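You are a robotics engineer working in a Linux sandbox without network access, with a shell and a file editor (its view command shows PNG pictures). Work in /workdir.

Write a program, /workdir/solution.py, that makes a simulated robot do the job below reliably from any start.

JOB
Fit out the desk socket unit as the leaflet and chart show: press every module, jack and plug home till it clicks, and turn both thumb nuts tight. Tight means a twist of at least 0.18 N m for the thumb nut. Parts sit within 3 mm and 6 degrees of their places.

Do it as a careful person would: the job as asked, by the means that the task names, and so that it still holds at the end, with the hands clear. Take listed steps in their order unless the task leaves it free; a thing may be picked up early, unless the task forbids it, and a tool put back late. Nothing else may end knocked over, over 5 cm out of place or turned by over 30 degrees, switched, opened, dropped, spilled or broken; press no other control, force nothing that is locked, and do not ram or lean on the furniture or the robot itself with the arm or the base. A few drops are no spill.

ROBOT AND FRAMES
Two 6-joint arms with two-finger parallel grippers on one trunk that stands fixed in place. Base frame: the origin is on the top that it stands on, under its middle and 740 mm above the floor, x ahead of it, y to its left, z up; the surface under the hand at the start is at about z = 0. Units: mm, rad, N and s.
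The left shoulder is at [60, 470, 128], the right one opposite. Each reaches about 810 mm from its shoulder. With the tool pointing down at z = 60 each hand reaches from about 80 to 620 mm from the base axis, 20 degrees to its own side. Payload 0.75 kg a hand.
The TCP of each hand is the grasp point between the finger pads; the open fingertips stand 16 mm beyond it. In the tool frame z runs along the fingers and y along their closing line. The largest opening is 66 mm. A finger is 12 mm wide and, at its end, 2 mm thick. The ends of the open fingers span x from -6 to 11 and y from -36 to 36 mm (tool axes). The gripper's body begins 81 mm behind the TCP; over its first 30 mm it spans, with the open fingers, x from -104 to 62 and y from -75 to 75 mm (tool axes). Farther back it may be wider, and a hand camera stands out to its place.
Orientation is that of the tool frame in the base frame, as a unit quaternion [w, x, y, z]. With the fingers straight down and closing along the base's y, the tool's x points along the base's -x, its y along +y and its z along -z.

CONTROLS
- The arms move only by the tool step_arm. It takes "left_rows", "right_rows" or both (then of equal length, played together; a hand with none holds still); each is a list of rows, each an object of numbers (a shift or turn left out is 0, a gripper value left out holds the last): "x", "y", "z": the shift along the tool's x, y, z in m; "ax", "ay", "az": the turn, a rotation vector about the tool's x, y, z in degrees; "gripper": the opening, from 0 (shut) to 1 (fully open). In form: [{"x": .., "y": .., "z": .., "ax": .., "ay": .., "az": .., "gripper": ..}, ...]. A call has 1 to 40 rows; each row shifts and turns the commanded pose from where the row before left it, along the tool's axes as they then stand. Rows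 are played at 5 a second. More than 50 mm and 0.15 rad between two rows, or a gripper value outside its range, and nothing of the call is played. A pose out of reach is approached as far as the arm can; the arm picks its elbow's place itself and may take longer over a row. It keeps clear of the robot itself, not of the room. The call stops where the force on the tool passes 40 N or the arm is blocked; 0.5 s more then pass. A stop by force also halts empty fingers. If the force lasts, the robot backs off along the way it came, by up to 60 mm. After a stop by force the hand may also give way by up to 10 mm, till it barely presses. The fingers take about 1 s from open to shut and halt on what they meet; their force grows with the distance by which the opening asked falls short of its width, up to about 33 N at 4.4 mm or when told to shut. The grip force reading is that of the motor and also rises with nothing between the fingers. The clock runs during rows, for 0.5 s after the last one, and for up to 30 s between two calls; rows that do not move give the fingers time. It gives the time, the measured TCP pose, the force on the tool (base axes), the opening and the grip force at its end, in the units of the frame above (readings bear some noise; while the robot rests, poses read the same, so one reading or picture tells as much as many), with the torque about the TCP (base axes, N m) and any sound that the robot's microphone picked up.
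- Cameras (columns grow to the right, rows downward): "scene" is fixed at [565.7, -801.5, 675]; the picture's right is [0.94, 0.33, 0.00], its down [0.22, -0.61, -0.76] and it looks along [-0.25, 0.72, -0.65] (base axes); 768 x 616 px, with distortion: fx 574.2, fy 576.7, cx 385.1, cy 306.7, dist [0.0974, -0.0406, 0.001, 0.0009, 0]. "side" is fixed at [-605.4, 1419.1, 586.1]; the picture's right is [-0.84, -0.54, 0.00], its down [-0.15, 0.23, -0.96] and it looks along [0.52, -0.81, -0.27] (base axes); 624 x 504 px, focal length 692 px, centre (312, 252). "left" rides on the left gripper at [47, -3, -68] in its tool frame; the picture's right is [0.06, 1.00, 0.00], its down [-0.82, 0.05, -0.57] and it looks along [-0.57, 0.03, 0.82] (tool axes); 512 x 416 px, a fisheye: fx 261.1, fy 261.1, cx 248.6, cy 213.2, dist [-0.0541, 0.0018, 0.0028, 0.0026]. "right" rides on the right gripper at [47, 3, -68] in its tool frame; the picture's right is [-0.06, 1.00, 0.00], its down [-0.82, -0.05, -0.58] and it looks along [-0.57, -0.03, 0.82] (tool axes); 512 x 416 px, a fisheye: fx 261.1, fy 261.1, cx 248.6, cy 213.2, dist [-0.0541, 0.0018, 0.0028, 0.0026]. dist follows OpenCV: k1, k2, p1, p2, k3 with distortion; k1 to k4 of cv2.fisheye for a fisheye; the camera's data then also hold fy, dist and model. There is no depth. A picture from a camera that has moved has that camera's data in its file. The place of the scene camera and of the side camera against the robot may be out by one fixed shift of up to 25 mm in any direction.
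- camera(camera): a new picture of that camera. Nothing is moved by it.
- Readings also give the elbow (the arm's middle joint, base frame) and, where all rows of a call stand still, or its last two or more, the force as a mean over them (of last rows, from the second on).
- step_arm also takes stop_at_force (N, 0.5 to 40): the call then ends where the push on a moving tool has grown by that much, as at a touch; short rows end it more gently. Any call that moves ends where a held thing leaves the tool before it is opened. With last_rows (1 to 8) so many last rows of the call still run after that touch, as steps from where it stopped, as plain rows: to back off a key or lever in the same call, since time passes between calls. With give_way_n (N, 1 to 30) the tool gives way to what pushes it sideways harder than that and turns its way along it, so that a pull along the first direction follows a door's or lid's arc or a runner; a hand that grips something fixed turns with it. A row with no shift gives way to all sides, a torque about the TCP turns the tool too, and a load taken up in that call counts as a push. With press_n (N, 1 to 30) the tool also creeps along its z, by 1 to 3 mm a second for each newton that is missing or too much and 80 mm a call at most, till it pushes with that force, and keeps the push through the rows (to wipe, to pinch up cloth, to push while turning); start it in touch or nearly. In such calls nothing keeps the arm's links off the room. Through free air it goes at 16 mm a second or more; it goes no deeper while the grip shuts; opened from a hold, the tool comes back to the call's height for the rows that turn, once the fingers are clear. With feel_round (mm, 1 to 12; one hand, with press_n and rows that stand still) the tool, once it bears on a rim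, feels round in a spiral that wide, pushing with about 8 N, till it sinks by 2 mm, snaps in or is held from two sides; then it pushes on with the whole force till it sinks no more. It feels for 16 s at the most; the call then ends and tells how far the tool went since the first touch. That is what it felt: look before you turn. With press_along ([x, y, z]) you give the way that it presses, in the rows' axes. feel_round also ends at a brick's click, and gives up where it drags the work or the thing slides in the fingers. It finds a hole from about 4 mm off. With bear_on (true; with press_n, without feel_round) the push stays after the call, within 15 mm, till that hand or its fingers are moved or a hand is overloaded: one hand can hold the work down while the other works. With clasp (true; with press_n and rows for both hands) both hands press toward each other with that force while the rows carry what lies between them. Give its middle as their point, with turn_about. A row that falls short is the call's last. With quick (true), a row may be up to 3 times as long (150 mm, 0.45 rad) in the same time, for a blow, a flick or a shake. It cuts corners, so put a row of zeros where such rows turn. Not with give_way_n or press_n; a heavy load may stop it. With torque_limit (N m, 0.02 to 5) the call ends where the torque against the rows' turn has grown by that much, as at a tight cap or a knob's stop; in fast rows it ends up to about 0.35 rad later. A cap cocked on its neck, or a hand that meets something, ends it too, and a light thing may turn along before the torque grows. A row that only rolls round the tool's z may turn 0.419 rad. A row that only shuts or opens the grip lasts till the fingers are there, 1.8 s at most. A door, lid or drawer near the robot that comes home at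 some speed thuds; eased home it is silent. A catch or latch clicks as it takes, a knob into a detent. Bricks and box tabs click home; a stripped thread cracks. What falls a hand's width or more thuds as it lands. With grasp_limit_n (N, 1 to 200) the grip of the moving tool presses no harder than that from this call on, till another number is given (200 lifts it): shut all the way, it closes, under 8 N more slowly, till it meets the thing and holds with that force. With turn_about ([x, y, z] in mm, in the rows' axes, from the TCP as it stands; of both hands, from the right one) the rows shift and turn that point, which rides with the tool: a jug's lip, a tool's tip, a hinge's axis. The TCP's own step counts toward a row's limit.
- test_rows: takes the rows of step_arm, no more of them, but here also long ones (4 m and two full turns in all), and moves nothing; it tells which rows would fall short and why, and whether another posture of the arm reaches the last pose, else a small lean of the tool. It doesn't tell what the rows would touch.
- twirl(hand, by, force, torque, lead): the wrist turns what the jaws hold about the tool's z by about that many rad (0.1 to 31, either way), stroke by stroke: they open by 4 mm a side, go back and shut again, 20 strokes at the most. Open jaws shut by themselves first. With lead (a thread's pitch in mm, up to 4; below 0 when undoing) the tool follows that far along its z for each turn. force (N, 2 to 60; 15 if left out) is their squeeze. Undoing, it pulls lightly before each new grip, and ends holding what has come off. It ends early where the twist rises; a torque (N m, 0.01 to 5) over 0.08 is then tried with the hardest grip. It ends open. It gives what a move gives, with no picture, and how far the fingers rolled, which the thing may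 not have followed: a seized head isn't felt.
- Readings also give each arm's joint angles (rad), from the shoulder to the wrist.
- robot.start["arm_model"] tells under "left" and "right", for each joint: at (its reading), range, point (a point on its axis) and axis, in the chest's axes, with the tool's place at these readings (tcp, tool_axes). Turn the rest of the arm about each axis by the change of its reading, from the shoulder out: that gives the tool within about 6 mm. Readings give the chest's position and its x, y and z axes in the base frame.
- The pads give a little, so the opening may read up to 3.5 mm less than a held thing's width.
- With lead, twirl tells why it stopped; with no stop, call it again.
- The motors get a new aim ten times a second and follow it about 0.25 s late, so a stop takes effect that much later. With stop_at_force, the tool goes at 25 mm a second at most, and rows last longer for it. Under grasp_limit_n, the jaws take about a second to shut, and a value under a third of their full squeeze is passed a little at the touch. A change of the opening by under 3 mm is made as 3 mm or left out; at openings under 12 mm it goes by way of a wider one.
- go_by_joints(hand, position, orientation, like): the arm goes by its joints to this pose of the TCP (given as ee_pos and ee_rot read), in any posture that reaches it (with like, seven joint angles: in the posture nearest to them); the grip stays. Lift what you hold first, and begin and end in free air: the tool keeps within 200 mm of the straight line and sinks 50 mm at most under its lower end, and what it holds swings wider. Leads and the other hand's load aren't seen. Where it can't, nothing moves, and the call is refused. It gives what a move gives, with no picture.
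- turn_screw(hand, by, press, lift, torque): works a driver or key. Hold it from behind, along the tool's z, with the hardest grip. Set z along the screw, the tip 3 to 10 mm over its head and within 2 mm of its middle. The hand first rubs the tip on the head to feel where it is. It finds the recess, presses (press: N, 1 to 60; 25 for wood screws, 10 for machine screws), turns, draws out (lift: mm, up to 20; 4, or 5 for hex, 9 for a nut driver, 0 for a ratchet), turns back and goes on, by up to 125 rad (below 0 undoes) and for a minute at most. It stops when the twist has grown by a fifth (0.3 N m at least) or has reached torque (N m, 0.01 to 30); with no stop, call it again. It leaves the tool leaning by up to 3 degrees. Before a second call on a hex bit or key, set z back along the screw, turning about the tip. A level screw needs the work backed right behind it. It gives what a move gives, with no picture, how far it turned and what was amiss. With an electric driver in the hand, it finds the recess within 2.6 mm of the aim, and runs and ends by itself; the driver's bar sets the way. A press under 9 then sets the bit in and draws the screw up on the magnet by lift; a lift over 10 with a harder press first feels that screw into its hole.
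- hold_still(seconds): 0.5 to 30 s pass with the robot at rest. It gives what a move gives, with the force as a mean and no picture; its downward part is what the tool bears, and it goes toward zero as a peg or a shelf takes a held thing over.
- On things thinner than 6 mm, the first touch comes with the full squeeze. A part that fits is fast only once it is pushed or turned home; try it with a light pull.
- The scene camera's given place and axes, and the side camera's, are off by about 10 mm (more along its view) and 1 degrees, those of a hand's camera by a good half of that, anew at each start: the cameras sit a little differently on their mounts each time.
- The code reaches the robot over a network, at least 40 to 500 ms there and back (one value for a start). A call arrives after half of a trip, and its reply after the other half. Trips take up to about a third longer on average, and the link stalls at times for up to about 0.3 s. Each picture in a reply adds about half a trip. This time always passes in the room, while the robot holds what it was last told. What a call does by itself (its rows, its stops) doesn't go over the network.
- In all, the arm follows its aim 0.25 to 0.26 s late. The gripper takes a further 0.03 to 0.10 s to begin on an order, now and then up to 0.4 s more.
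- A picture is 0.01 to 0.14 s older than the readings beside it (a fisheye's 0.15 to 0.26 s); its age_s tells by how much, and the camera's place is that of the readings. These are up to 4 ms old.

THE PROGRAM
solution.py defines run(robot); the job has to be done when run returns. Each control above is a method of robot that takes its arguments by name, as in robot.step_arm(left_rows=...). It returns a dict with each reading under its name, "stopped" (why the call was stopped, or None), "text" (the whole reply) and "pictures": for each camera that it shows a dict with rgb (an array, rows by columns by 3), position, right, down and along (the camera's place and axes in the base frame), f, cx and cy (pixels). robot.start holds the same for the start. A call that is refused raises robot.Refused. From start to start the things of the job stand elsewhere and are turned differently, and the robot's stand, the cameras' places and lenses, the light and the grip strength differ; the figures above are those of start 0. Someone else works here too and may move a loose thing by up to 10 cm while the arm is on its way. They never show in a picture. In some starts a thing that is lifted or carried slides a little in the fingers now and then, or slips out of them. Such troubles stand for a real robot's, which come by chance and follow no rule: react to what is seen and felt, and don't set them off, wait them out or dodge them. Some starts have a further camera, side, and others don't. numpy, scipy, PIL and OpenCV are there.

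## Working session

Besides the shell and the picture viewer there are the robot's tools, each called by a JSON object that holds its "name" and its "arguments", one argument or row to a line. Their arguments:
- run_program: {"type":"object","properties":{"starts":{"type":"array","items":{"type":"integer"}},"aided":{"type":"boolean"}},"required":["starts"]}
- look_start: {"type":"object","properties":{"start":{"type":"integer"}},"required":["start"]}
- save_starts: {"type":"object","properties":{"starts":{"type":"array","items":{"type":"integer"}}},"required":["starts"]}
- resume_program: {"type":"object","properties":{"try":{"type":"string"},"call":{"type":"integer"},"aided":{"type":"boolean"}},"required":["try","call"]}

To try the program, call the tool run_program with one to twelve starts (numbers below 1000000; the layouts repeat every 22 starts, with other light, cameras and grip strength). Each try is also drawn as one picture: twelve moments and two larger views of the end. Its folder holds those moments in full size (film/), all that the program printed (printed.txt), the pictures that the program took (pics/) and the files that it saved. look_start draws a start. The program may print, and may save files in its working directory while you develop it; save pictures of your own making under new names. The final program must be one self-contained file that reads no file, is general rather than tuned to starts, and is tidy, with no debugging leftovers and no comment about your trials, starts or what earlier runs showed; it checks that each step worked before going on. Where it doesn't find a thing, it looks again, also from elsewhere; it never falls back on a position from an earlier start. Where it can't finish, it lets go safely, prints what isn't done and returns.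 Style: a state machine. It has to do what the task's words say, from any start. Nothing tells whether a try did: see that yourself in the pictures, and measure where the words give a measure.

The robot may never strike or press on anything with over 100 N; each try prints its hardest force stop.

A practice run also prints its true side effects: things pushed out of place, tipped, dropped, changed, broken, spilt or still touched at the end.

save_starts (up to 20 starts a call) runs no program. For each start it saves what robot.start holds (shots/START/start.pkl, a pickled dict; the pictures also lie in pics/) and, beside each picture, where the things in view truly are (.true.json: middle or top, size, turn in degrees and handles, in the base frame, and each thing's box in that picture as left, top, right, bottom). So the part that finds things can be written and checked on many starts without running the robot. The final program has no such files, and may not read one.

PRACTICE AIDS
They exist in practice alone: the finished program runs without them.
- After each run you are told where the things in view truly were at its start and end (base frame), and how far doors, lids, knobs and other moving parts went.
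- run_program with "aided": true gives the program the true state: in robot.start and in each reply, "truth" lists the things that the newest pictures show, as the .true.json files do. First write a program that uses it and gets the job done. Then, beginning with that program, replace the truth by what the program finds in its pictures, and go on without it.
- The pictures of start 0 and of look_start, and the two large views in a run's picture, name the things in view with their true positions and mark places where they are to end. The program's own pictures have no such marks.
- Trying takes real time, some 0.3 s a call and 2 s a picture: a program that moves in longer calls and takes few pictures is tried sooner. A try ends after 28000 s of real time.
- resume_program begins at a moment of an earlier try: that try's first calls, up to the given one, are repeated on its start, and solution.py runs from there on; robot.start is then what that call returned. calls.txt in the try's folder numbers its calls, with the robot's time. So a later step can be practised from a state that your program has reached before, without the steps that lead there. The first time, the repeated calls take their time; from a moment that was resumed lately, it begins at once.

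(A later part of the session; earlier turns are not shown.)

```bash
cd /workdir && cat src/h_survey.py src/i_plan.py
```

```text
# ---------------------------------------------------------------- getting to know the arms and the table

CALIBRATION_SIGHTS = ((-30, 150, 200), (-40, 60, 190), (-20, 170, 190), (-50, 0, 200), (-10, -40, 190), (-70, 120, 190))
SURVEY_POINTS = ((250, 40), (430, 40), (440, 250), (440, 470), (260, 470), (250, 260), (90, 290), (100, 100))
PAD = TIP - 4 * EZ
SLID = 4.0


def search_unit(view, T, reach):
    """Find the unit when it is up to reach (mm) from T. Its bays look alike, so a far search also tries one bay further."""
    def best(starts):
        return best_fit([view], UNIT, starts, firm(30, 6), reaches=(10, 7, 5, 3, 2), most=400)

    poses = turned(T, view.on_plane(view.centre, 30)[0], np.arange(-6, 7, 2))
    poses = [shifted(S, d + EZ * z) for d in level_shifts(reach + 15, 45) for z in ((-11, 0, 11) if reach > 20 else (0,)) for S in poses]
    fit = best(best_starts([view], UNIT, poses, level_shifts(min(reach, 24), 3), 5 + reach // 6, most=160, apart=8))
    return best([fit.T @ pose(EY * PITCH * k) for k in range(-2, 3)]) if reach > 30 else fit


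def see_fingers(views, geometry):
    """The camera's pose against the fingers, from views with the same opening."""
    fingers, kept = finger_shape(views[0].opening), [(v.T, v.free) for v in views]
    for view in views:
        view.T, view.free = geometry.mount, view.unmasked
    fit = max((fit_shape(views, fingers, pose(shift), firm(4, 0.6), reaches=(9, 5, 3, 2), anchor=pose())
               for shift in ((0, 0, 0), (0, 0, 3), (0, 0, -3), (2, 0, 0), (-2, 0, 0), (0, 2, 0), (0, -2, 0))), key=lambda f: f.score)
    for view, (T, free) in zip(views, kept):
        view.T, view.free = T, free
    return inv(fit.T) @ geometry.mount, fit.score


class Scout(Mover):
    """Learns the arms' errors from pictures of the unit, and finds out where things are."""

    def look(self, arm):
        view = super().look(arm)
        view.table, view.limbs = self.room.table_tints.get(arm.hand), self.limbs(self.other(arm)) + self.limbs(arm)[:1]
        return view

    def calibrate(self, arm, calibration, reach):
        """Look at the unit in several postures, and at the hand's own fingers."""
        room, side, views, good = self.room, SIDE[arm.hand], [], 0
        for x, y, distance in ((None, None, None),) + CALIBRATION_SIGHTS:
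            goal = self.vantage(arm, apply(room.unit, (x, y * side, 30)), distance, views, 0.3)[0] if views else pose((270, 70 * side, 200), DOWN)
            if goal is None:
                continue
            self.travel(arm, goal, OPENING)
            views.append(self.look(arm))
            fit = search_unit(views[-1], room.unit, (reach, 24, 24, 12)[min(good, 3)])
            log("cal", arm.hand, "%.2f" % fit.score, difference(fit.T, room.unit)[:3])
            if fit.score > 0.5:
                calibration.add(views[-1], fit)
                calibration.solve(3)
                room.unit, good = calibration.unit, good + 1
        if good < 4:
            raise Trouble("the unit is not to be seen")
        arm.geometry.eye, score = see_fingers(views[:3], arm.geometry)
        log("fingers %.2f" % score)
        calibration.solve()
        return views

    def survey(self):
        """Calibrate both arms and take pictures of the whole table."""
        room, views = self.room, []
        calibration = Calibration({hand: arm.geometry for hand, arm in self.arms.items()}, room.unit)
        for arm, reach in zip(self.arms.values(), (105, 45)):
            self.park(self.other(arm))
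            views += self.calibrate(arm, calibration, reach)
            for x, y in SURVEY_POINTS:
                goal, _ = self.vantage(arm, np.array([x, y * SIDE[arm.hand], 0.0]), 235)
                if goal is not None:
                    self.travel(arm, goal, OPENING)
                    views.append(self.look(arm))
                    fit = fit_shape(views[-1:], UNIT, room.unit, firm(3, 0.7))
                    if fit.score > 0.5 and fit.seen > 60:
                        calibration.add(views[-1], fit)
                        calibration.solve()
                        room.unit = calibration.unit
        return [self.registered(view) for view in views]

    def registered(self, view):
        """A wide view, set right by the calibration and by the unit in it."""
        geometry = self.arms[view.hand].geometry
        view.T, view.free = geometry.tool(view.q) @ geometry.eye, view.unmasked.copy()
        mask_own_fingers(view, geometry.eye, view.opening)
        for boxes, T, margin in view.limbs:
            for box in boxes:
                strike_out(view, apply(inv(view.T) @ T, surface(box + [[-margin], [margin]], 25)))
        fit = fit_shape([view], UNIT, self.room.unit, firm(1.5, 0.3), self.room.shapes()[1:])
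        if fit.score > 0.5 and fit.seen > 60:
            view.T = self.room.unit @ inv(fit.T) @ view.T
        read_table(view, self.room)
        return view

    def glance(self, point, distance, taken, slant_cost=1.0):
        """A list with a picture of a point, unlike those taken, or an empty one if no hand gets there."""
        options = [(self.vantage(arm, point, distance, taken, slant_cost), arm) for arm in self.arms.values()]
        (goal, _), arm = min(options, key=lambda o: o[0][1] + norm(o[1].tool[:3, 3] - point) / 300)
        if goal is None:
            return []
        self.park(self.other(arm))
        self.travel(arm, goal, OPENING)
        return [self.registered(self.look(arm))]

    def seek(self, things, around, views=()):
        """Look for things until they are sure: round a point, in the bays, then all over the table; closely where one may be."""
        room, views, neared = self.room, list(views), []
        bays = [apply(room.unit, (0, bay_y(k), 4)) for k in range(1, 8) if not any(t.home and t.seat[1] == bay_y(k) for t in room.things)]
        sights = [(bay, 175, 4.0) for bay in bays[::2]] + [(np.array([x, y * side, 0.0]), 200, 1.0) for x, y in SURVEY_POINTS for side in (1, -1)]
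        if around is not None:
            around = around * (1, 1, 0)
            sights = [(around, 200, 1.0)] * 2 + sorted(sights, key=lambda sight: norm(sight[0] - around))
        while True:
            if len(views) > 1:
                find_things(views, things, room, False, bays)
            log("seek", len(views), [(t.name, round(t.merit, 2), None if t.pose is None else t.middle.round()) for t in things])
            things = [t for t in things if t.merit < SURE]
            fresh = [t for t in things if t.pose is not None and all(norm(t.middle - point) > 15 for point in neared)]
            things = [t for t in things if t in fresh or t.merit < CREDIBLE]
            if fresh:
                neared.append(fresh[0].middle)
                for _ in range(2):
                    views += self.glance(neared[-1], 135, views[-1:], 0.7)
            elif things and sights:
                point, distance, slant_cost = sights.pop(0)
                views += self.glance(point, distance, views[-30:], slant_cost)
            else:
                return

    def seek_frame(self, frame):
        around = self.room.unit @ pose((FRAME_X, 0, 12))
        views = []
        for y in (200, 60, -60, -200):
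            views += self.glance(apply(around, (-20, y, 0)), 230, views)
        for height in (0, -12):
            if frame.pose is None:
                find_frame(views, frame, self.room, shifted(around, EZ * height), 110, 24)

    def sight_lying(self, view, thing, reach):
        """Set a thing's pose right by a close view. Returns how the arm misplaces things there, if the unit is near enough to tell."""
        others, local = self.room.shapes([thing]), apply(inv(self.room.unit), thing.middle)
        error = self.sight_place(view, local, []) if norm(UNIT.points - local, axis=1).min() < 45 else pose()
        starts = best_starts([view], thing.shape, turned(thing.pose, thing.middle, np.arange(-2, 3) * reach / 1.5), level_shifts(reach, 1.5), 2, others, 100, 2)
        known, fit = settle([view], thing, [thing.pose], others), settle([view], thing, starts or [thing.pose], others)
        fit = fit if fit.merit > known.merit + 0.03 else known
        log("  lying %.2f %.2f" % (fit.merit, fit.score), difference(fit.T, thing.pose) * (1, 1, 1, 57, 57, 57))
        show(view, "lying", thing, fit.T)
        if fit.merit > LIKELY:
            thing.pose = fit.T
        elif shown(view, apply(thing.pose, thing.shape.inner), others).mean() > 0.4:
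            thing.lose(thing.middle)
            raise Trouble("it is no longer there")
        return error

    def fit_load(self, view, arm, give, others):
        """The fit of a held thing near where it is known to sit, with some give (mm, degrees), and the best of all the ways
        in which it may have slid or turned between the fingers."""
        thing, R, pad, T = arm.load, arm.tool[:3, :3], apply(arm.tool, PAD), arm.tool @ arm.known_grasp
        shape = thing.shape

        def fitted(start, shift, turn):
            fit = fit_shape([view], shape, start, firm(shift, (0.7, turn, 0.7), R, pad - start[:3, 3]), others, (4, 3, 2), most=300)
            astray = box_distance(apply(inv(fit.T), pad + 2 * R[:, 2]) - shape.middle, (shape.hi - shape.lo) / 2)
            fit.merit = merit_of([view], thing, fit.T, others) - 0.03 * astray
            return fit

        near = best = fitted(T, *give)
        for reach, turns, count in ((7.5, range(-24, 25, 6), 6), (15, range(-120, 121, 6), 20)):
            poses = [pose(pad, exp_rot(R[:, 1] * rad(turn))) @ pose(-pad) @ T for turn in turns]
            starts = best_starts([view], shape, poses, level_shifts(reach, 1.5)[:, (0, 2, 1)] @ R.T, count, others, 100, 2)
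            rival = max((fitted(start, (1.3, give[0][1], 1.3), 3) for start in starts), key=lambda fit: fit.merit)
            best = rival if rival.merit > best.merit + 0.01 + reach / 500 else best
            if best.score > 0.55:
                break
        log("  load %.2f %.2f" % (near.merit, near.score), (inv(arm.tool) @ near.T - arm.known_grasp)[:3, 3], np.degrees(R.T @ difference(near.T, T)[3:]), arm.width, *(() if best is near else ("best %.2f %.2f" % (best.merit, best.score), (inv(arm.tool) @ best.T - arm.known_grasp)[:3, 3], np.degrees(R.T @ difference(best.T, T)[3:]))))
        show(view, "load", thing, near.T)
        show(view, "rival", thing, best.T) if best is not near else None
        return near, best

    def sight_load(self, arm, view):
        """Set right how a held thing sits in the fingers, by the hand's own view. Returns False if it seems to have slid.

        That view tells little along its own line, so it may only raise a doubt."""
        near, best = self.fit_load(view, arm, ((0.8, 0.35, 0.5), 1), self.room.shapes())
        arm.doubt = (best.merit - near.merit) * (arm.load.shape.apart(best.T, near.T) > SLID) + max(0.3 - near.score, 0)
        arm.grasp = inv(view.tool) @ near.T
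        arm.seeming_grasp = inv(view.tool) @ (best if arm.doubt > arm.leeway else near).T
        return arm.doubt <= arm.leeway

    def sight_load_sidelong(self, arm, view):
        """Learn anew how a held thing sits in the fingers, by a view from the other hand."""
        _, best = self.fit_load(view, arm, ((1.5, 0.8, 1.5), 2), [(solid_shape(gripper_boxes(arm.width)), arm.tool)])
        if best.score > 0.35 and arm.load.shape.apart(best.T, arm.tool @ arm.known_grasp) > 0.7 * SLID:
            grasp = inv(arm.tool) @ best.T
            arm.hold(arm.load, shifted(grasp, EY * apply(arm.known_grasp @ inv(grasp), PAD)[1]), arm.held_width)
        self.sight_load(arm, self.look(arm))
        arm.leeway = max(arm.leeway, arm.doubt + 0.03)

    def sight_place(self, view, point, others, host=None):
        """Set a close view right by what is fitted round a point of the unit. Returns how the arm misplaces that point's surroundings."""
        room = self.room
        origin = room.unit @ pose(point)
        fitted = [t for t in room.placed() if t.home]
        loose = [(t.shape, t.pose) for t in room.placed(fitted)] + others
        near = joined([(UNIT, inv(origin) @ room.unit)] + [(t.shape, inv(origin) @ t.pose) for t in fitted], 85)
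        starts = [origin] + best_starts([view], near, [origin], level_shifts(4, 1), 1, loose, 200)
        fit = best_fit([view], near, starts, firm((1.5, 1.5, 0.7), 0.25), loose, reaches=(5, 3, 2), anchor=origin)
        error = fit.T @ inv(origin) if fit.score > 0.3 else pose()
        log("  place %.2f %d" % (fit.score, fit.seen), (fit.T - origin)[:3, 3])
        if host:
            around = [(t.shape, error @ t.pose) for t in fitted if t is not host] + loose
            fit = fit_shape([view], host.shape, error @ host.pose, firm((0.5, 0.5, 0.3), (0.2, 0.2, 0.7)), around, (3, 2))
            error = fit.T @ inv(host.pose) if fit.score > 0.4 else error
            log("  host %.2f %d" % (fit.score, fit.seen), apply(error, origin[:3, 3]) - origin[:3, 3])
        view.T = inv(error) @ view.T
        return error

    def sight_seated(self, view, thing):
        """Set right the pose of a thing that is in its seat or over it. Returns the fit's merit and the arm's error there."""
        error = self.sight_place(view, thing.seat + EZ * thing.kind.depth, [], thing.host)
        seat, others = self.room.seat_near(thing, thing.pose), self.room.shapes([thing])
        fit = fit_in_hole([view], thing, seat, np.r_[(thing.pose - seat)[2, 3], thing.heights], others)
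        thing.pose = fit.T
        log("  seated %.2f %.2f" % (fit.merit, fit.score), difference(fit.T, seat) * (1, 1, 1, 57, 57, 57))
        show(view, "seated", thing, fit.T)
        return fit.merit, error


# ---------------------------------------------------------------- planning how a thing gets to its place

# The room on each side of a thing that the fingers need, by how much they open beyond it, and the cost.
# Between close walls they wedge, and sink only as they shut.
SLACKS, WEDGING = ((8.0, 8.0, 0.0), (4.5, 4.5, 0.3), (2.2, 2.2, 1.3)), ((0.0, 3.3, 8.0),)
PASS_SLACK, PASS_COST, RELAY_COST = 6.0, 3.0, 3.0
STEEPEST = 32
SKEWS = (-28, -14, 14, 28)
SIGHT_LINE = np.array([-44.5, 0, 78.5])


def tool_at(tips, closing, approach):
    """The tool's pose with the middle of its fingertips at a point."""
    R = np.stack([np.cross(closing, approach), closing, approach], -1)
    return pose(tips - R @ TIP, R)


def crowding(gaps):
    return np.where(gaps > -2.5, 3 * np.exp(-np.maximum(gaps, -3) / 1.3), np.inf)


class Grasps:
    """All the ways to hold a kind of thing, as poses of the tool in the thing's axes."""

    def __init__(self, shape, sites):
        found = []
        for height, axis, width, beyond, cost in sites:
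            ways = [exp_rot(axis * angle) @ (EX if axis is EZ else -EZ) for angle in circle_steps(15)]
            tools = np.array([tool_at(EZ * height + way * beyond, axis * side, way) for way in ways for side in (1, -1)])
            rest = shape.boxes[np.abs(shape.boxes[:, :, 2].mean(1) - height) > np.ptp(shape.boxes[:, :, 2], axis=1) / 2 + axis[2] * width / 4]
            if len(rest):
                tools = tools[clearance(gripper_hulls(width), tools, Blocks([(rest, pose(), 0)]), 3) > 0.5]
            found += [(T, EZ * height, width, cost) for T in tools]
        self.tools, self.points, self.widths, self.costs = map(np.array, zip(*found))
        self.takers = np.flatnonzero(angle_to(self.tools[:, :3, 2], -EZ) < STEEPEST)
        self.passes = self.passing(self.tools, self.widths)

    def passing(self, tools, widths):
        """What it costs to hand the thing from each of some grasps to each of those that can put it in."""
        costs = np.full((len(tools), len(self.takers)), np.inf)
        hulls = {width: gripper_hulls(width, width + 2 * PASS_SLACK, body_margin=16) for width in set(widths)}
        for column, k in enumerate(self.takers):
            boxes = gripper_boxes(self.widths[k], self.widths[k] + 2 * PASS_SLACK)
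            blocks = Blocks([(boxes, self.tools[k], 16.0 * (np.arange(len(boxes)) >= len(boxes) - len(BODY_BOXES)))])
            angles = angle_to(tools[:, :3, 2], self.tools[k, :3, 2])
            for width in hulls:
                rows = np.flatnonzero((widths == width) & (angles > 70))
                gaps = clearance(hulls[width], tools[rows], blocks, 8)
                costs[rows, column] = np.where(gaps > 1, crowding(gaps - 2), np.inf) + ((angles[rows] - 110) / 70) ** 2
        return costs + PASS_COST + self.costs[self.takers]


def access(arm, tools, widths, blocks, lift, mishaps=(), slacks=SLACKS):
    """For tool poses at which the fingers take or leave a thing: the cost of each, and the opening to come or go with."""
    shape, tools = tools.shape[:-2], tools.reshape(-1, 4, 4)
    widths = np.broadcast_to(widths, shape).ravel()
    costs, openings, tilts = np.full(len(tools), np.inf), widths.copy(), angle_to(tools[:, :3, 2], -EZ)
    live = np.flatnonzero(tilts < 55)
    reach = [strain(arm.geometry.rough_joints(T)) for T in (tools[live], tools[live] @ pose((0, 0, -50)), shifted(tools[live], EZ * lift))]
    reach = reach[0] + 0.3 * (reach[1] + reach[2])
    live, reach = live[np.isfinite(reach)], reach[np.isfinite(reach)]
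    for width in set(widths[live]):
        rows = live[widths[live] == width]
        for needed, slack, price in slacks:
            hulls = gripper_hulls(width, min(width + 2 * needed, OPENING))
            heights = ((tools[rows, 2, :3] @ hulls.corners.reshape(-1, 3).T) - np.repeat(hulls.margins, 8)).min(1) + tools[rows, 2, 3]
            rows, heights = rows[heights > 0], heights[heights > 0]
            gaps = clearance(hulls, tools[rows], blocks, 6)
            cost = price + crowding(gaps) + crowding(2 * heights)
            openings[rows[cost < costs[rows]]] = min(width + 2 * slack, OPENING)
            costs[rows] = np.minimum(costs[rows], cost)
            rows = rows[gaps < 3.5]
    costs[live] += reach + 0.5 * (tilts[live] / 30) ** 2
    for hand, T in mishaps:
        unlike = (norm(tools[:, :3, 3] - T[:3, 3], axis=1) / 20) ** 2 + (norm(tools[:, :3, :3] - T[:3, :3], axis=(1, 2)) / 0.5) ** 2
        costs += 1.5 * np.exp(-unlike) * (hand == arm.hand)
    return costs.reshape(shape), openings.reshape(shape)


def cheapest(costs):
    return np.unravel_index(np.argmin(costs), costs.shape)


def free_places(room, thing, blocks, middles, spread):
    """Poses in which a thing can be set down on the table round some points, and what each costs."""
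    spots = level_shifts(180, 10, 480) + (290, 0, 0)
    local = (spots + EZ * 4) @ blocks.back[:, :3, :3].reshape(-1, 3).T
    free = box_distance(local.reshape(len(spots), -1, 3) + blocks.back[:, :3, 3], blocks.half).min(1)
    chosen = []
    for number, middle in enumerate(middles, 1):
        rating = norm((spots[:, :2] - middle) / spread, axis=1) + 3 * np.exp(-(free - 0.6 * thing.shape.radius) / 14)
        for spot in spots[np.argsort(rating)[:400]]:
            if len(chosen) < 6 * number / len(middles) and all(norm(spot - other) > 42 for other in chosen):
                chosen.append(spot)
    yaws = room.unit[:3, :3] @ rot_z(circle_steps(45))
    rests = [(thing.resting(thing.kind.rests[number] @ rot_z(flip)), cost) for number, cost in thing.kind.relays.items()
             for flip in circle_steps(180 if number or thing.kind.rests[0] is not UPRIGHT else 360)]
    places = np.concatenate([pose(spot, yaws) @ T for spot in chosen for T, _ in rests])
    costs = np.repeat([cost for _ in chosen for _, cost in rests], len(yaws))
    gaps = clearance(shape_hulls(thing.shape, pose()), places, blocks, 12)
    return places[gaps > 3], (costs + crowding((gaps - 3) / 2))[gaps > 3]


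Pick = collections.namedtuple("Pick", "cost arm pose number tool opening")
Drag = collections.namedtuple("Drag", "cost arm tool goal")


class Plan:
    """What it costs to get a thing to its seat, or only aside (into the rack, if it can), from each way of holding it in either hand.

    It may go straight in, pass from hand to hand in the air, or be set down and taken anew."""

    def __init__(self, mover, thing, aside=False):
        kind, room = thing.kind, mover.room
        kind.grasps = grasps = kind.grasps or Grasps(thing.shape, kind.sites)
        self.mover, self.thing, self.grasps, self.aside = mover, thing, grasps, aside
        self.blocks, self.seats = room.blocks([thing]), room.seats(thing)
        if aside:
            self.places, self.place_costs = free_places(room, thing, self.blocks, ((250, 330), (250, -330)), 150)
            if thing.slot is not None:
                self.seats, self.place_costs = room.unit @ thing.slot @ pose(R=rot_z(circle_steps(180))), self.place_costs + RELAY_COST
        else:
            self.places, self.place_costs = free_places(room, thing, self.blocks, ((230, 0),), (150, 70))
        arms = list(mover.arms.values())
        inserts = {arm: self.insertions(arm, grasps.tools, grasps.widths)[0].min(0) for arm in arms}
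        downs = {arm: self.reaches(arm, self.places, grasps.tools, grasps.widths)[0] for arm in arms}
        self.values, self.onward = inserts, self.place_costs
        for _ in range(4):
            if not aside:
                takes = [(downs[arm] + grasps.costs + self.values[arm]).min(1, initial=np.inf) for arm in arms]
                self.onward = self.place_costs + RELAY_COST + np.minimum(*takes)
            self.values = {arm: np.minimum.reduce([inserts[arm], self.handovers(arm, grasps.passes).min(1),
                                                   (downs[arm] + self.onward[:, None]).min(0, initial=np.inf)]) for arm in arms}

    def reaches(self, arm, poses, tools, widths):
        return access(arm, poses[:, None] @ tools, widths, self.blocks, 45, self.thing.mishaps)

    def insertions(self, arm, tools, widths):
        """What it costs to put the thing in with each of some grasps; a slender thing is not to be seen end on."""
        end_on = np.exp(-(angle_to(unit(apply(tools, SIGHT_LINE) - tools[:, :3, 3]), -EZ) / 17) ** 2) * (self.thing.kind not in (MODULE, NUT))
        tilts = angle_to(tools[:, :3, 2], -EZ)
        rows = np.flatnonzero((tilts < STEEPEST + 6) & (not self.aside or self.thing.slot is not None))
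        costs, openings = np.full((len(self.seats), len(tools)), np.inf), np.zeros((len(self.seats), len(tools)))
        costs[:, rows], openings[:, rows] = access(arm, shifted(self.seats, EZ * 1.5)[:, None] @ tools[rows], widths[rows], self.blocks,
                                                   self.thing.kind.depth + 30, self.thing.mishaps)
        return costs + 1.2 * (tilts / 30) ** 2 + 3 * end_on, openings

    def handovers(self, arm, passes):
        takers = self.grasps.takers
        spoilt = sum(2.0 * (hand == "pass") * (norm(self.grasps.tools[takers] - T, axis=(1, 2)) < 1) for hand, T in self.thing.mishaps)
        return passes + self.values[self.mover.other(arm)][takers] + spoilt

    def pick(self, arms):
        """The best way to take the thing up. Where no square grasp will do, the fingers come askew and turn it as they shut."""
        poses, grasps, options = self.thing.pose @ pose(R=rot_z(circle_steps(360 / self.thing.turns))), self.grasps, []
        for skews in ((0,), SKEWS):
            for arm, skew in itertools.product(arms, skews):
                points = (poses[:, None] @ pose(grasps.points))[..., :3, 3]
                tools = pose(points, rot_z(rad(skew))) @ pose(-points) @ poses[:, None] @ grasps.tools
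                costs, openings = access(arm, tools, grasps.widths + abs(skew) / 4, self.blocks, 45, self.thing.mishaps, SLACKS + WEDGING)
                costs += grasps.costs + self.values[arm] + 0.15 * norm((tools - arm.tool)[..., :3, :3], axis=(2, 3)) + abs(skew) / 6
                k = cheapest(costs)
                options.append(Pick(costs[k], arm, poses[k[0]], k[1], inv(poses[k[0]]) @ tools[k], openings[k]))
            best = min(options, key=lambda option: option.cost)
            if best.cost < 10:
                break
        return best

    def drag(self, arms):
        """The best way to drag the thing, with the shut fingertips on its top, to where it can be taken."""
        thing, grasps, hulls = self.thing, self.grasps, shape_hulls(self.thing.shape, pose())
        along = self.mover.room.unit[:3, :3].T @ thing.pose[:3, 2]
        squaring = 45 - (math.degrees(math.atan2(along[1], along[0])) + 45) % 90
        goals = np.concatenate([shifted(T, level_shifts(16, 1)) for T in turned(thing.pose, thing.middle, (0, squaring))])
        room = min(clearance(hulls, lifted(thing.pose, 1.5)[None], self.blocks, 2)[0], 0)
        goals = goals[clearance(hulls, lifted(goals, 1.5), self.blocks, 2) >= room]
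        plumb = np.flatnonzero(angle_to(grasps.tools[:, :3, 2] @ thing.pose[:3, :3].T, -EZ) < 10)
        points = []
        for middle, half in zip(thing.shape.boxes.mean(1), np.ptp(thing.shape.boxes, axis=1) / 2):
            top = apply(thing.pose, middle) + EZ * (np.abs(thing.pose[2, :3]) @ half - 0.5) + level_shifts(6, 2)
            points += list(top[box_distance(apply(inv(thing.pose), top - EZ * 3) - middle, half - 2.5) < 0.5])
        leans = [np.eye(3)] + [tipped(axis, degrees) for axis in (0, 1) for degrees in (-15, 15)]
        turns = np.concatenate([self.mover.room.unit[:3, :3] @ lean @ rot_z(circle_steps(45)) @ DOWN for lean in leans])
        tools = pose(np.reshape(points, (-1, 1, 3)) - turns @ TIP, turns).reshape(-1, 4, 4)
        options = [Drag(np.inf, None, None, None)]
        for arm in arms if len(plumb) and len(goals) and len(tools) else ():
            costs = access(arm, goals[:, None] @ grasps.tools[plumb], grasps.widths[plumb], self.blocks, 45, thing.mishaps, SLACKS + WEDGING)[0]
            costs = (costs + (grasps.costs + self.values[arm])[plumb]).min(1) + norm(apply(goals, thing.shape.middle) - thing.middle, axis=1) / 20 + 3 * norm((goals - thing.pose)[:, :3, :3], axis=(1, 2))
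            goal = goals[costs.argmin()]
            ends = access(arm, np.array([tools, goal @ inv(thing.pose) @ tools]), 0.0, self.blocks, 45, thing.mishaps, ((0, 0, 0),))[0].sum(0) / 2
            ends += norm((apply(tools, TIP) - thing.middle)[:, :2], axis=1) / 4
            options.append(Drag(costs.min() + ends.min() + RELAY_COST, arm, inv(thing.pose) @ tools[ends.argmin()], goal))
        return min(options, key=lambda option: option.cost)

    def next_move(self, arm):
        """(cost, state, what that state needs) of the best move for an arm that holds the thing."""
        tools, widths = inv(arm.grasp)[None], np.array([arm.held_width])
        inserts, releases = self.insertions(arm, tools, widths)
        passes = self.handovers(arm, self.grasps.passing(tools, widths))[0]
        options = [(inserts.min(), State.INSERT, (self.seats[inserts.argmin()], releases[inserts.argmin(), 0])),
                   (passes.min(), State.HAND_OVER, self.grasps.takers[passes.argmin()])]
        if len(self.places):
            downs, openings = self.reaches(arm, self.places, tools, widths)
            downs = downs[:, 0] + self.onward
            options.append((downs.min(), State.SET_DOWN, (self.places[downs.argmin()], openings[downs.argmin(), 0])))
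        return min(options, key=lambda option: option[0])


def meeting(mover, giver, grasp, opening):
    """The pose in the air at which the other hand can best take the giver's load with a grasp."""
    taker = mover.other(giver)
    tools = {giver: inv(giver.grasp), taker: grasp}
    left, right = (tools[mover.arms[hand]] for hand in HANDS)
    across = unit(right[:3, 2] - left[:3, 2])
    ahead = unit(np.cross(across, 0.02 * left[:3, 0] - left[:3, 2] - right[:3, 2]))
    between = pose((left[:3, 3] + right[:3, 3]) / 2, np.stack([ahead, across, np.cross(ahead, across)], 1))
    R = np.concatenate([rot_z(rad(yaw)) @ rot_x(rad(roll)) @ rot_y(circle_steps(24)) for yaw in (-30, -15, 0, 15, 30) for roll in (-20, 0, 20)])
    poses = np.concatenate([pose(place, R) for place in itertools.product((230, 280, 330), (-50, 0, 50), (150, 190, 230))]) @ inv(between)
    costs, joints = (poses[:, 2, 3] - 150) / 150, {}
    for arm, T in tools.items():
        joints[arm] = arm.geometry.rough_joints(poses @ T)
        costs += strain(joints[arm]) + 0.4 * strain(arm.geometry.rough_joints(poses @ T @ pose((0, 0, -70))))
        costs += 0.05 * np.nan_to_num(np.abs(joints[arm] - USUAL)).sum(1)
    best = np.argsort(costs)[:120]
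    best, blocks = best[np.isfinite(costs[best])], mover.room.blocks(more=[slab(45)])
    for arm in tools:
        best = best[arm_gaps(arm, joints[arm][best], mover.hulls(arm, opening), blocks) > 15]
    if not len(best):
        raise Trouble("the hands cannot meet")
    return poses[best[0]]
```

```bash
cd /workdir && sed -n 1,330p src/k_job.py
```

```text
# ---------------------------------------------------------------- the job

State = enum.Enum("State", "SURVEY CHOOSE SEEK DRAG APPROACH TAKE CHECK_HOLD DECIDE HAND_OVER SET_DOWN INSERT INSPECT PRESS GAUGE "
                           "TIGHTEN TAKE_FRAME SET_FRAME RECOVER FINISH END")
MOST_EFFORTS, MOST_TROUBLES = 30, 80
AWKWARD = 13
TIGHTENING, NUT_OPENING = (0.28, 0.28, 0.25, 0.25, 0.21, 0.21), 33.0
PRESSES = (10, 18, 26, 32, 32)
OFFSETS = ((0.6, 0), (0, 0), (2, 0), (0.6, 1.5), (0.6, -1.5), (-1.5, 0))


class Job:
    """The state machine. Each state is the method of its name, and returns the next state."""

    def __init__(self, robot):
        self.room = Room(make_things())
        self.body = Scout(robot, self.room)
        self.arms = list(self.body.arms.values())
        self.thing, self.plan, self.arm, self.detail, self.attempt = None, None, None, None, None
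        self.reached, self.failed, self.troubles = None, None, 0

    def run(self, state=State.SURVEY):
        while state is not State.END:
            log(state.name, self.thing and self.thing.name, job=self, state=state)
            self.attempt = None if state is not State.RECOVER else self.attempt
            try:
                state = getattr(self, state.name.lower())()
            except Trouble as trouble:
                log("TROUBLE", trouble)
                self.troubles, self.failed = self.troubles + 1, state
                state = State.END if state is State.FINISH else State.RECOVER if self.troubles < MOST_TROUBLES else State.FINISH
            self.listen()
        undone = [thing.name for thing in self.room.things if not thing.home]
        print("Not done: " + ", ".join(undone) if undone else "Every part has clicked home and both thumb nuts are tight.")

    def listen(self):
        """Note what has clicked in and what has popped out. Returns whether the thing in hand is clicked in."""
        sounds, self.body.sounds = self.body.sounds, []
        for sound in sounds:
            fast = [t for t in self.room.things if t.clicked]
            if sound != "pop" and self.thing:
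                self.thing.clicked = True
            elif fast:
                loosened = self.thing if self.thing in fast else min(fast, key=lambda t: min(norm(t.middle - a.tool[:3, 3]) for a in self.arms))
                loosened.clicked, loosened.home = False, False
        return bool(self.thing and self.thing.clicked)

    def survey(self):
        room = self.room
        views = self.body.survey()
        frame, loose = next(t for t in room.things if t.kind is FRAME), [t for t in room.things if t.kind is not FRAME]
        find_frame(views, frame, room, room.unit @ pose((FRAME_X, 0, 12)), 15, 4)
        find_boards(views, room)
        find_things(views, loose, room, True)
        room.unexplored = []
        log("unit", room.unit[:3, 3], [(t.name, round(t.merit, 2)) for t in room.things if t.merit < SURE])
        self.body.seek([t for t in loose if t.merit < SURE], None, views)
        for thing in loose:
            thing.searches = int(thing.pose is None)
        left, right = (t for t in loose if t.kind is NUT)
        if left.pose is not None and right.pose is not None and left.pose[1, 3] < right.pose[1, 3]:
            left.pose, right.pose = right.pose, left.pose
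        return State.CHOOSE

    def in_the_way(self, thing, margin):
        """The loose things that are on a thing's way into its seat, or that lie on the frame."""
        seat = self.room.seats(thing)[0]
        poses = lifted(seat, np.arange(2, thing.kind.depth + 25, 8)[:, None])
        if thing.kind is FRAME:
            poses = np.concatenate([poses, lifted(thing.pose, np.array([[8], [20]]))])
        hulls = shape_hulls(thing.shape, pose())
        return [t for t in self.room.placed([thing]) if not (t.home or t.entered or t.kind is FRAME)
                and clearance(hulls, poses, Blocks([(t.shape.boxes, t.pose, 0)]), margin + 1).min() < margin]

    def start_on(self, thing, aside):
        """Plan for a thing. Returns the state that begins with it, or None if there is no way."""
        if thing.efforts >= MOST_EFFORTS:
            return None
        self.thing, thing.efforts = thing, thing.efforts + 1
        self.plan = Plan(self.body, thing, aside)
        cost = self.plan.pick(self.arms).cost
        if cost > AWKWARD and not thing.entered and thing.pose[2, 2] < 0.9:
            self.detail = self.plan.drag(self.arms)
            log("  drag %.1f for %.1f" % (self.detail.cost, cost))
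            if self.detail.cost < cost:
                return State.DRAG
        return State.APPROACH if np.isfinite(cost) else None

    def set_aside(self, things):
        return next(filter(None, (self.start_on(thing, True) for thing in dict.fromkeys(things))), None)

    def choose(self):
        """Take the leaflet's steps in their order; first find what is lost, and clear away what is in the way."""
        todo = [t for t in self.room.things if not t.home]
        stage = min((t.stage for t in todo), default=math.inf)
        self.thing = next((t for t in todo if t.pose is None and t.searches < (3 if t.stage == stage else 1)), None)
        if self.thing:
            return State.SEEK
        due = [t for t in todo if t.stage == stage and t.pose is not None and t.efforts < MOST_EFFORTS]
        due.sort(key=lambda t: (not t.entered, t.efforts // 8, round(t.shape.hi[2]), abs(t.middle[1])))
        early = [t for t in todo if t.entered and t.host and not t.clicked and (not t.host.entered or t.stage > FRAME_STEP >= stage)]
        blockers = {t: [] if t.entered else self.in_the_way(t, -1) for t in due}
        if state := self.set_aside(sum(blockers.values(), early)):
            return state
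        for thing in (t for t in due if not blockers[t]):
            if thing.kind is FRAME or thing.entered:
                self.thing, thing.efforts = thing, thing.efforts + 1
                doubtful = thing.host and thing.host.twofold and not thing.clicked and (thing.on_trial or thing.presses)
                return {FRAME: State.TAKE_FRAME, NUT: State.TIGHTEN}.get(thing.kind, State.GAUGE if doubtful else State.PRESS)
            if state := self.start_on(thing, False):
                return state
        for thing in due:
            near = [t for t in self.room.placed([thing]) if not (t.home or t.entered or t.kind is FRAME)
                    and norm(t.middle - thing.middle) < t.shape.radius + thing.shape.radius + 25]
            if state := self.set_aside(near + self.in_the_way(thing, 25)):
                return state
        for thing in due:
            thing.efforts += 6
            thing.lose(thing.middle)
        return State.CHOOSE if due else State.FINISH

    def seek(self):
        thing = self.thing
        thing.searches += 1
        if thing.twofold:
            thing.proven, thing.turns = False, 2
        if thing.kind is FRAME:
            self.body.seek_frame(thing)
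        else:
            self.body.seek([t for t in self.room.things if t.pose is None and t.colour == thing.colour], thing.last_seen)
        if thing.pose is not None:
            thing.searches = 0
        return State.CHOOSE

    def drag(self):
        """Drag a thing that lies too near a wall with the shut fingertips."""
        body, thing, (_, arm, tool, goal) = self.body, self.thing, self.detail
        self.arm, self.attempt, planned = arm, (arm.hand, thing.pose @ tool), thing.pose
        body.park(body.other(arm))
        body.travel(arm, lifted(thing.pose @ tool, 48), 50)
        error = body.sight_lying(body.look(arm), thing, 7.5)
        if thing.shape.apart(thing.pose, planned) < SLID:
            body.grip({arm: 0})
            start, end = error @ thing.pose @ tool, error @ goal @ tool
            body.slide(arm, lifted(start, 12))
            sink, way = body.touch(arm, start) - apply(start, TIP)[2] - 2.5, unit((end - arm.tool)[:3, 3] * (1, 1, 0))
            here, aim = lifted(arm.tool, -2.5), lifted(end, sink)
            for _ in range(7):
                body.play({arm: arm.commands(arm.line(here, aim, 1.5))[:-1]})
                miss = (end - arm.tool)[:3, 3] * (1, 1, 0) + 0.5 * way
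                log("  dragged", (arm.tool - end)[:3, 3], arm.force)
                if norm(miss) < 0.8:
                    break
                here, aim = aim, shifted(aim, np.clip(miss, -2.5, 2.5))
            body.relax(arm)
            thing.pose = goal
            body.withdraw(arm, 48, EZ)
        return State.CHOOSE

    def stand_off(self, arms):
        """Go near the best grasp, and return it."""
        pick = self.plan.pick(arms)
        if not np.isfinite(pick.cost):
            raise Trouble("no way to take it")
        self.arm, self.thing.pose, self.attempt = pick.arm, pick.pose, (pick.arm.hand, pick.pose @ pick.tool)
        goal = lifted(backed(pick.pose @ pick.tool, 25), 28)
        log("  pick %.1f" % pick.cost, self.arm.hand, "site", self.plan.grasps.points[pick.number][2], self.plan.grasps.widths[pick.number], "open", pick.opening, "tilt %.0f" % angle_to(goal[:3, 2], -EZ), "skew %.0f" % angle_to(pick.tool[:3, 1], self.plan.grasps.tools[pick.number, :3, 1]), self.thing.middle)
        if np.abs(difference(goal, self.arm.tool) / (12, 12, 12, 0.2, 0.2, 0.2)).max() > 1 or abs(pick.opening - self.arm.width) > 2:
            self.body.park(self.body.other(self.arm))
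            self.body.travel(self.arm, goal, pick.opening)
        return pick

    def approach(self):
        self.detail = self.stand_off(self.arms).cost
        self.body.sight_lying(self.body.look(self.arm), self.thing, 7.5)
        return State.TAKE

    def close_on(self, arm, number, T, opening):
        """Shut the fingers on the thing at T, which they square and centre, or else open them again."""
        grasps = self.plan.grasps
        self.body.grip({arm: 0})
        log("  shut", arm.width, grasps.widths[number], arm.force)
        if abs(arm.width + 0.7 - grasps.widths[number]) > 2.6:
            self.body.grip({arm: opening})
            raise Trouble("the fingers did not shut on it as they should")
        T = inv(self.reached) @ T
        point, closing = apply(T, grasps.points[number]), T[:3, :3] @ grasps.tools[number, :3, 1]
        arm.hold(self.thing, pose(point * (1, 0, 1), exp_rot(np.cross(closing, EY))) @ pose(-point) @ T, grasps.widths[number])

    def reach(self, arm, goal, most=6):
        self.body.slide(arm, goal, 5)
        miss = norm(apply(arm.tool, TIP) - apply(goal, TIP))
        log("  reached", apply(inv(goal), arm.tool[:3, 3]), arm.force)
        if miss > most:
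            raise Trouble("the fingers were held up")
        if miss > 1.6:
            self.body.slide(arm, goal, 3)
            log("  reached", apply(inv(goal), arm.tool[:3, 3]), arm.force)
        self.reached = arm.tool

    def take(self):
        body, thing = self.body, self.thing
        if self.plan.pick([self.arm]).cost > self.detail + 3:
            return State.CHOOSE
        pick, arm = self.stand_off([self.arm]), self.arm
        body.slide(arm, backed(thing.pose @ pick.tool, 18), 10)
        error = body.sight_lying(body.look(arm), thing, 3)
        wedged = clearance(gripper_hulls(arm.width), (thing.pose @ pick.tool)[None], self.plan.blocks, 1)[0] < -0.5
        self.reach(arm, error @ thing.pose @ pick.tool, 14 if wedged else 6)
        if wedged:
            body.grip({arm: 0}, 7)
            body.relax(arm)
            self.reached = arm.tool
        self.close_on(arm, pick.number, error @ thing.pose, pick.opening)
        where, thing.pose = thing.middle, None
        body.withdraw(arm, 60, EZ)
        self.listen()
        thing.lose(where)
        return State.DECIDE if body.sight_load(arm, body.look(arm)) else State.CHECK_HOLD

    def check_hold(self):
        """Let the other hand see from the side how the thing sits in the fingers."""
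        body, holder = self.body, self.arm
        viewer, holder.leeway = body.other(holder), max(holder.leeway, holder.doubt + 0.03)
        stance = inv(holder.grasp) @ pose(PAD, rot_x(rad(-90 * SIDE[holder.hand]))) @ pose((0, 0, -45 - holder.held_width / 2))
        place = meeting(body, holder, stance, OPENING)
        body.park(viewer)
        body.travel(holder, place @ inv(holder.grasp))
        body.travel(viewer, holder.tool @ holder.grasp @ stance, OPENING)
        body.sight_load_sidelong(holder, body.look(viewer))
        body.park(viewer)
        return State.DECIDE

    def decide(self):
        self.thing.efforts += 1
        cost, state, self.detail = self.plan.next_move(self.arm)
        if not self.plan.aside and (self.thing.efforts > MOST_EFFORTS or not np.isfinite(cost)):
            self.plan = Plan(self.body, self.thing, True)
            cost, state, self.detail = self.plan.next_move(self.arm)
        log("  next %.1f" % cost, self.arm.hand, "tilt %.0f" % angle_to(inv(self.arm.grasp)[:3, 2], -EZ))
        if np.isfinite(cost) and self.thing.efforts < MOST_EFFORTS + 5:
            return state
        self.put_off([self.arm])
        return State.CHOOSE

    def put_off(self, arms):
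        """Lower what the hands hold till it bears, and let go."""
        for _ in range(3):
            heights = [arm.tool[2, 3] for arm in arms]
            self.body.play({arm: [arm.command] * 25 for arm in arms}, press_n=4, press_along=(-arms[0].tool[2, :3]).tolist())
            if max(height - arm.tool[2, 3] for height, arm in zip(heights, arms)) < 40:
                break
        for arm in arms:
            arm.load.lose(apply(arm.tool, TIP))
        self.let_go({arm: arm.width + 12 for arm in arms})

    def let_go(self, openings, distance=22, rise=30):
        for arm in openings:
            arm.load = None
        self.body.grip(openings)
        for arm in openings:
            self.body.withdraw(arm, distance)
            if rise:
                self.body.withdraw(arm, rise, EZ)

    def hand_over(self):
        body, thing, giver, number = self.body, self.thing, self.arm, self.detail
        taker, grasp = body.other(giver), self.plan.grasps.tools[number]
        opening, self.attempt = self.plan.grasps.widths[number] + 2 * PASS_SLACK, ("pass", grasp)
        place = meeting(body, giver, grasp, opening)
        log("  meet", place[:3, 3], "site", self.plan.grasps.points[number][2], self.plan.grasps.widths[number], "V %.0f" % angle_to(grasp[:3, 2], inv(giver.grasp)[:3, 2]))
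        body.park(taker)
        body.travel(giver, place @ inv(giver.grasp))
        if not body.sight_load(giver, body.look(giver)):
            return State.CHECK_HOLD
        T, views = giver.tool @ giver.grasp, []
        body.travel(taker, backed(T @ grasp, 62), opening)
        views.append(body.look(taker))
        body.slide(taker, backed(T @ grasp, 22), 10)
        views.append(body.look(taker))
        hand = [(solid_shape(gripper_boxes(giver.width)), giver.tool)]
        fits = [fit_shape(views, thing.shape, shifted(T, d), firm(1.2, 0.8, lever=T[:3, :3] @ thing.shape.middle), hand, (5, 3, 2), T, 200)
                for d in np.r_[np.zeros((1, 3)), np.eye(3) * 2.5, np.eye(3) * -2.5]]
        fit = max(fits, key=lambda f: f.score - 0.01 * norm(f.T - T) ** 2)
        log("  offered %.2f" % fit.score, difference(fit.T, T) * (1, 1, 1, 57, 57, 57))
        show(views[1], "offered", thing, fit.T)
        if fit.score < 0.45 and not body.sight_load(giver, body.look(giver)):
            body.withdraw(taker, 50)
            return State.CHECK_HOLD
        T = fit.T if fit.score > 0.35 else T
        self.reach(taker, T @ grasp)
        self.close_on(taker, number, T, opening)
        self.arm = taker
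        self.let_go({giver: giver.held_width + 2 * PASS_SLACK}, 65, 0)
        steady = body.sight_load(taker, body.look(taker))
        body.park(giver)
        return State.DECIDE if steady else State.CHECK_HOLD

    def set_down(self):
        body, arm, thing, (place, opening) = self.body, self.arm, self.thing, self.detail
        self.attempt = arm.hand, place @ inv(arm.grasp)
        log("  down at", apply(place, thing.shape.middle), place[2, :3])
        body.park(body.other(arm))
        body.travel(arm, lifted(place, 50) @ inv(arm.grasp))
        if not body.sight_load(arm, body.look(arm)):
            return State.CHECK_HOLD
        body.slide(arm, lifted(place, 8) @ inv(arm.grasp), 10)
        body.slide(arm, lifted(place, -1) @ inv(arm.grasp), 2.5)
        height = (arm.tool @ arm.grasp - place)[2, 3]
        log("  down", (arm.tool @ arm.grasp - place)[:3, 3], arm.force)
        if height > 5:
            raise Trouble("something is under it")
        thing.pose, thing.merit = lifted(arm.tool @ arm.grasp, -height), SURE
        self.let_go({arm: opening})
        return State.CHOOSE

    def feel(self, arm, force):
        """Press down and feel round for the hole."""
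        self.body.play({arm: [arm.command] * 3}, press_n=force, feel_round=3, press_along=(-arm.tool[2, :3]).tolist())

    def push(self, arm, point, forces):
        """Push straight down at a point, ever harder till it clicks, and ease off."""
        for force in forces:
            if self.listen():
                break
            command = arm.bearing(point, -EZ * force)
            whole = self.body.play({arm: list(np.linspace(arm.command, command, 4)[1:]) + [command] * 3})
            log("  push", force, "%.1f" % apply(arm.tool, TIP)[2], arm.force)
```

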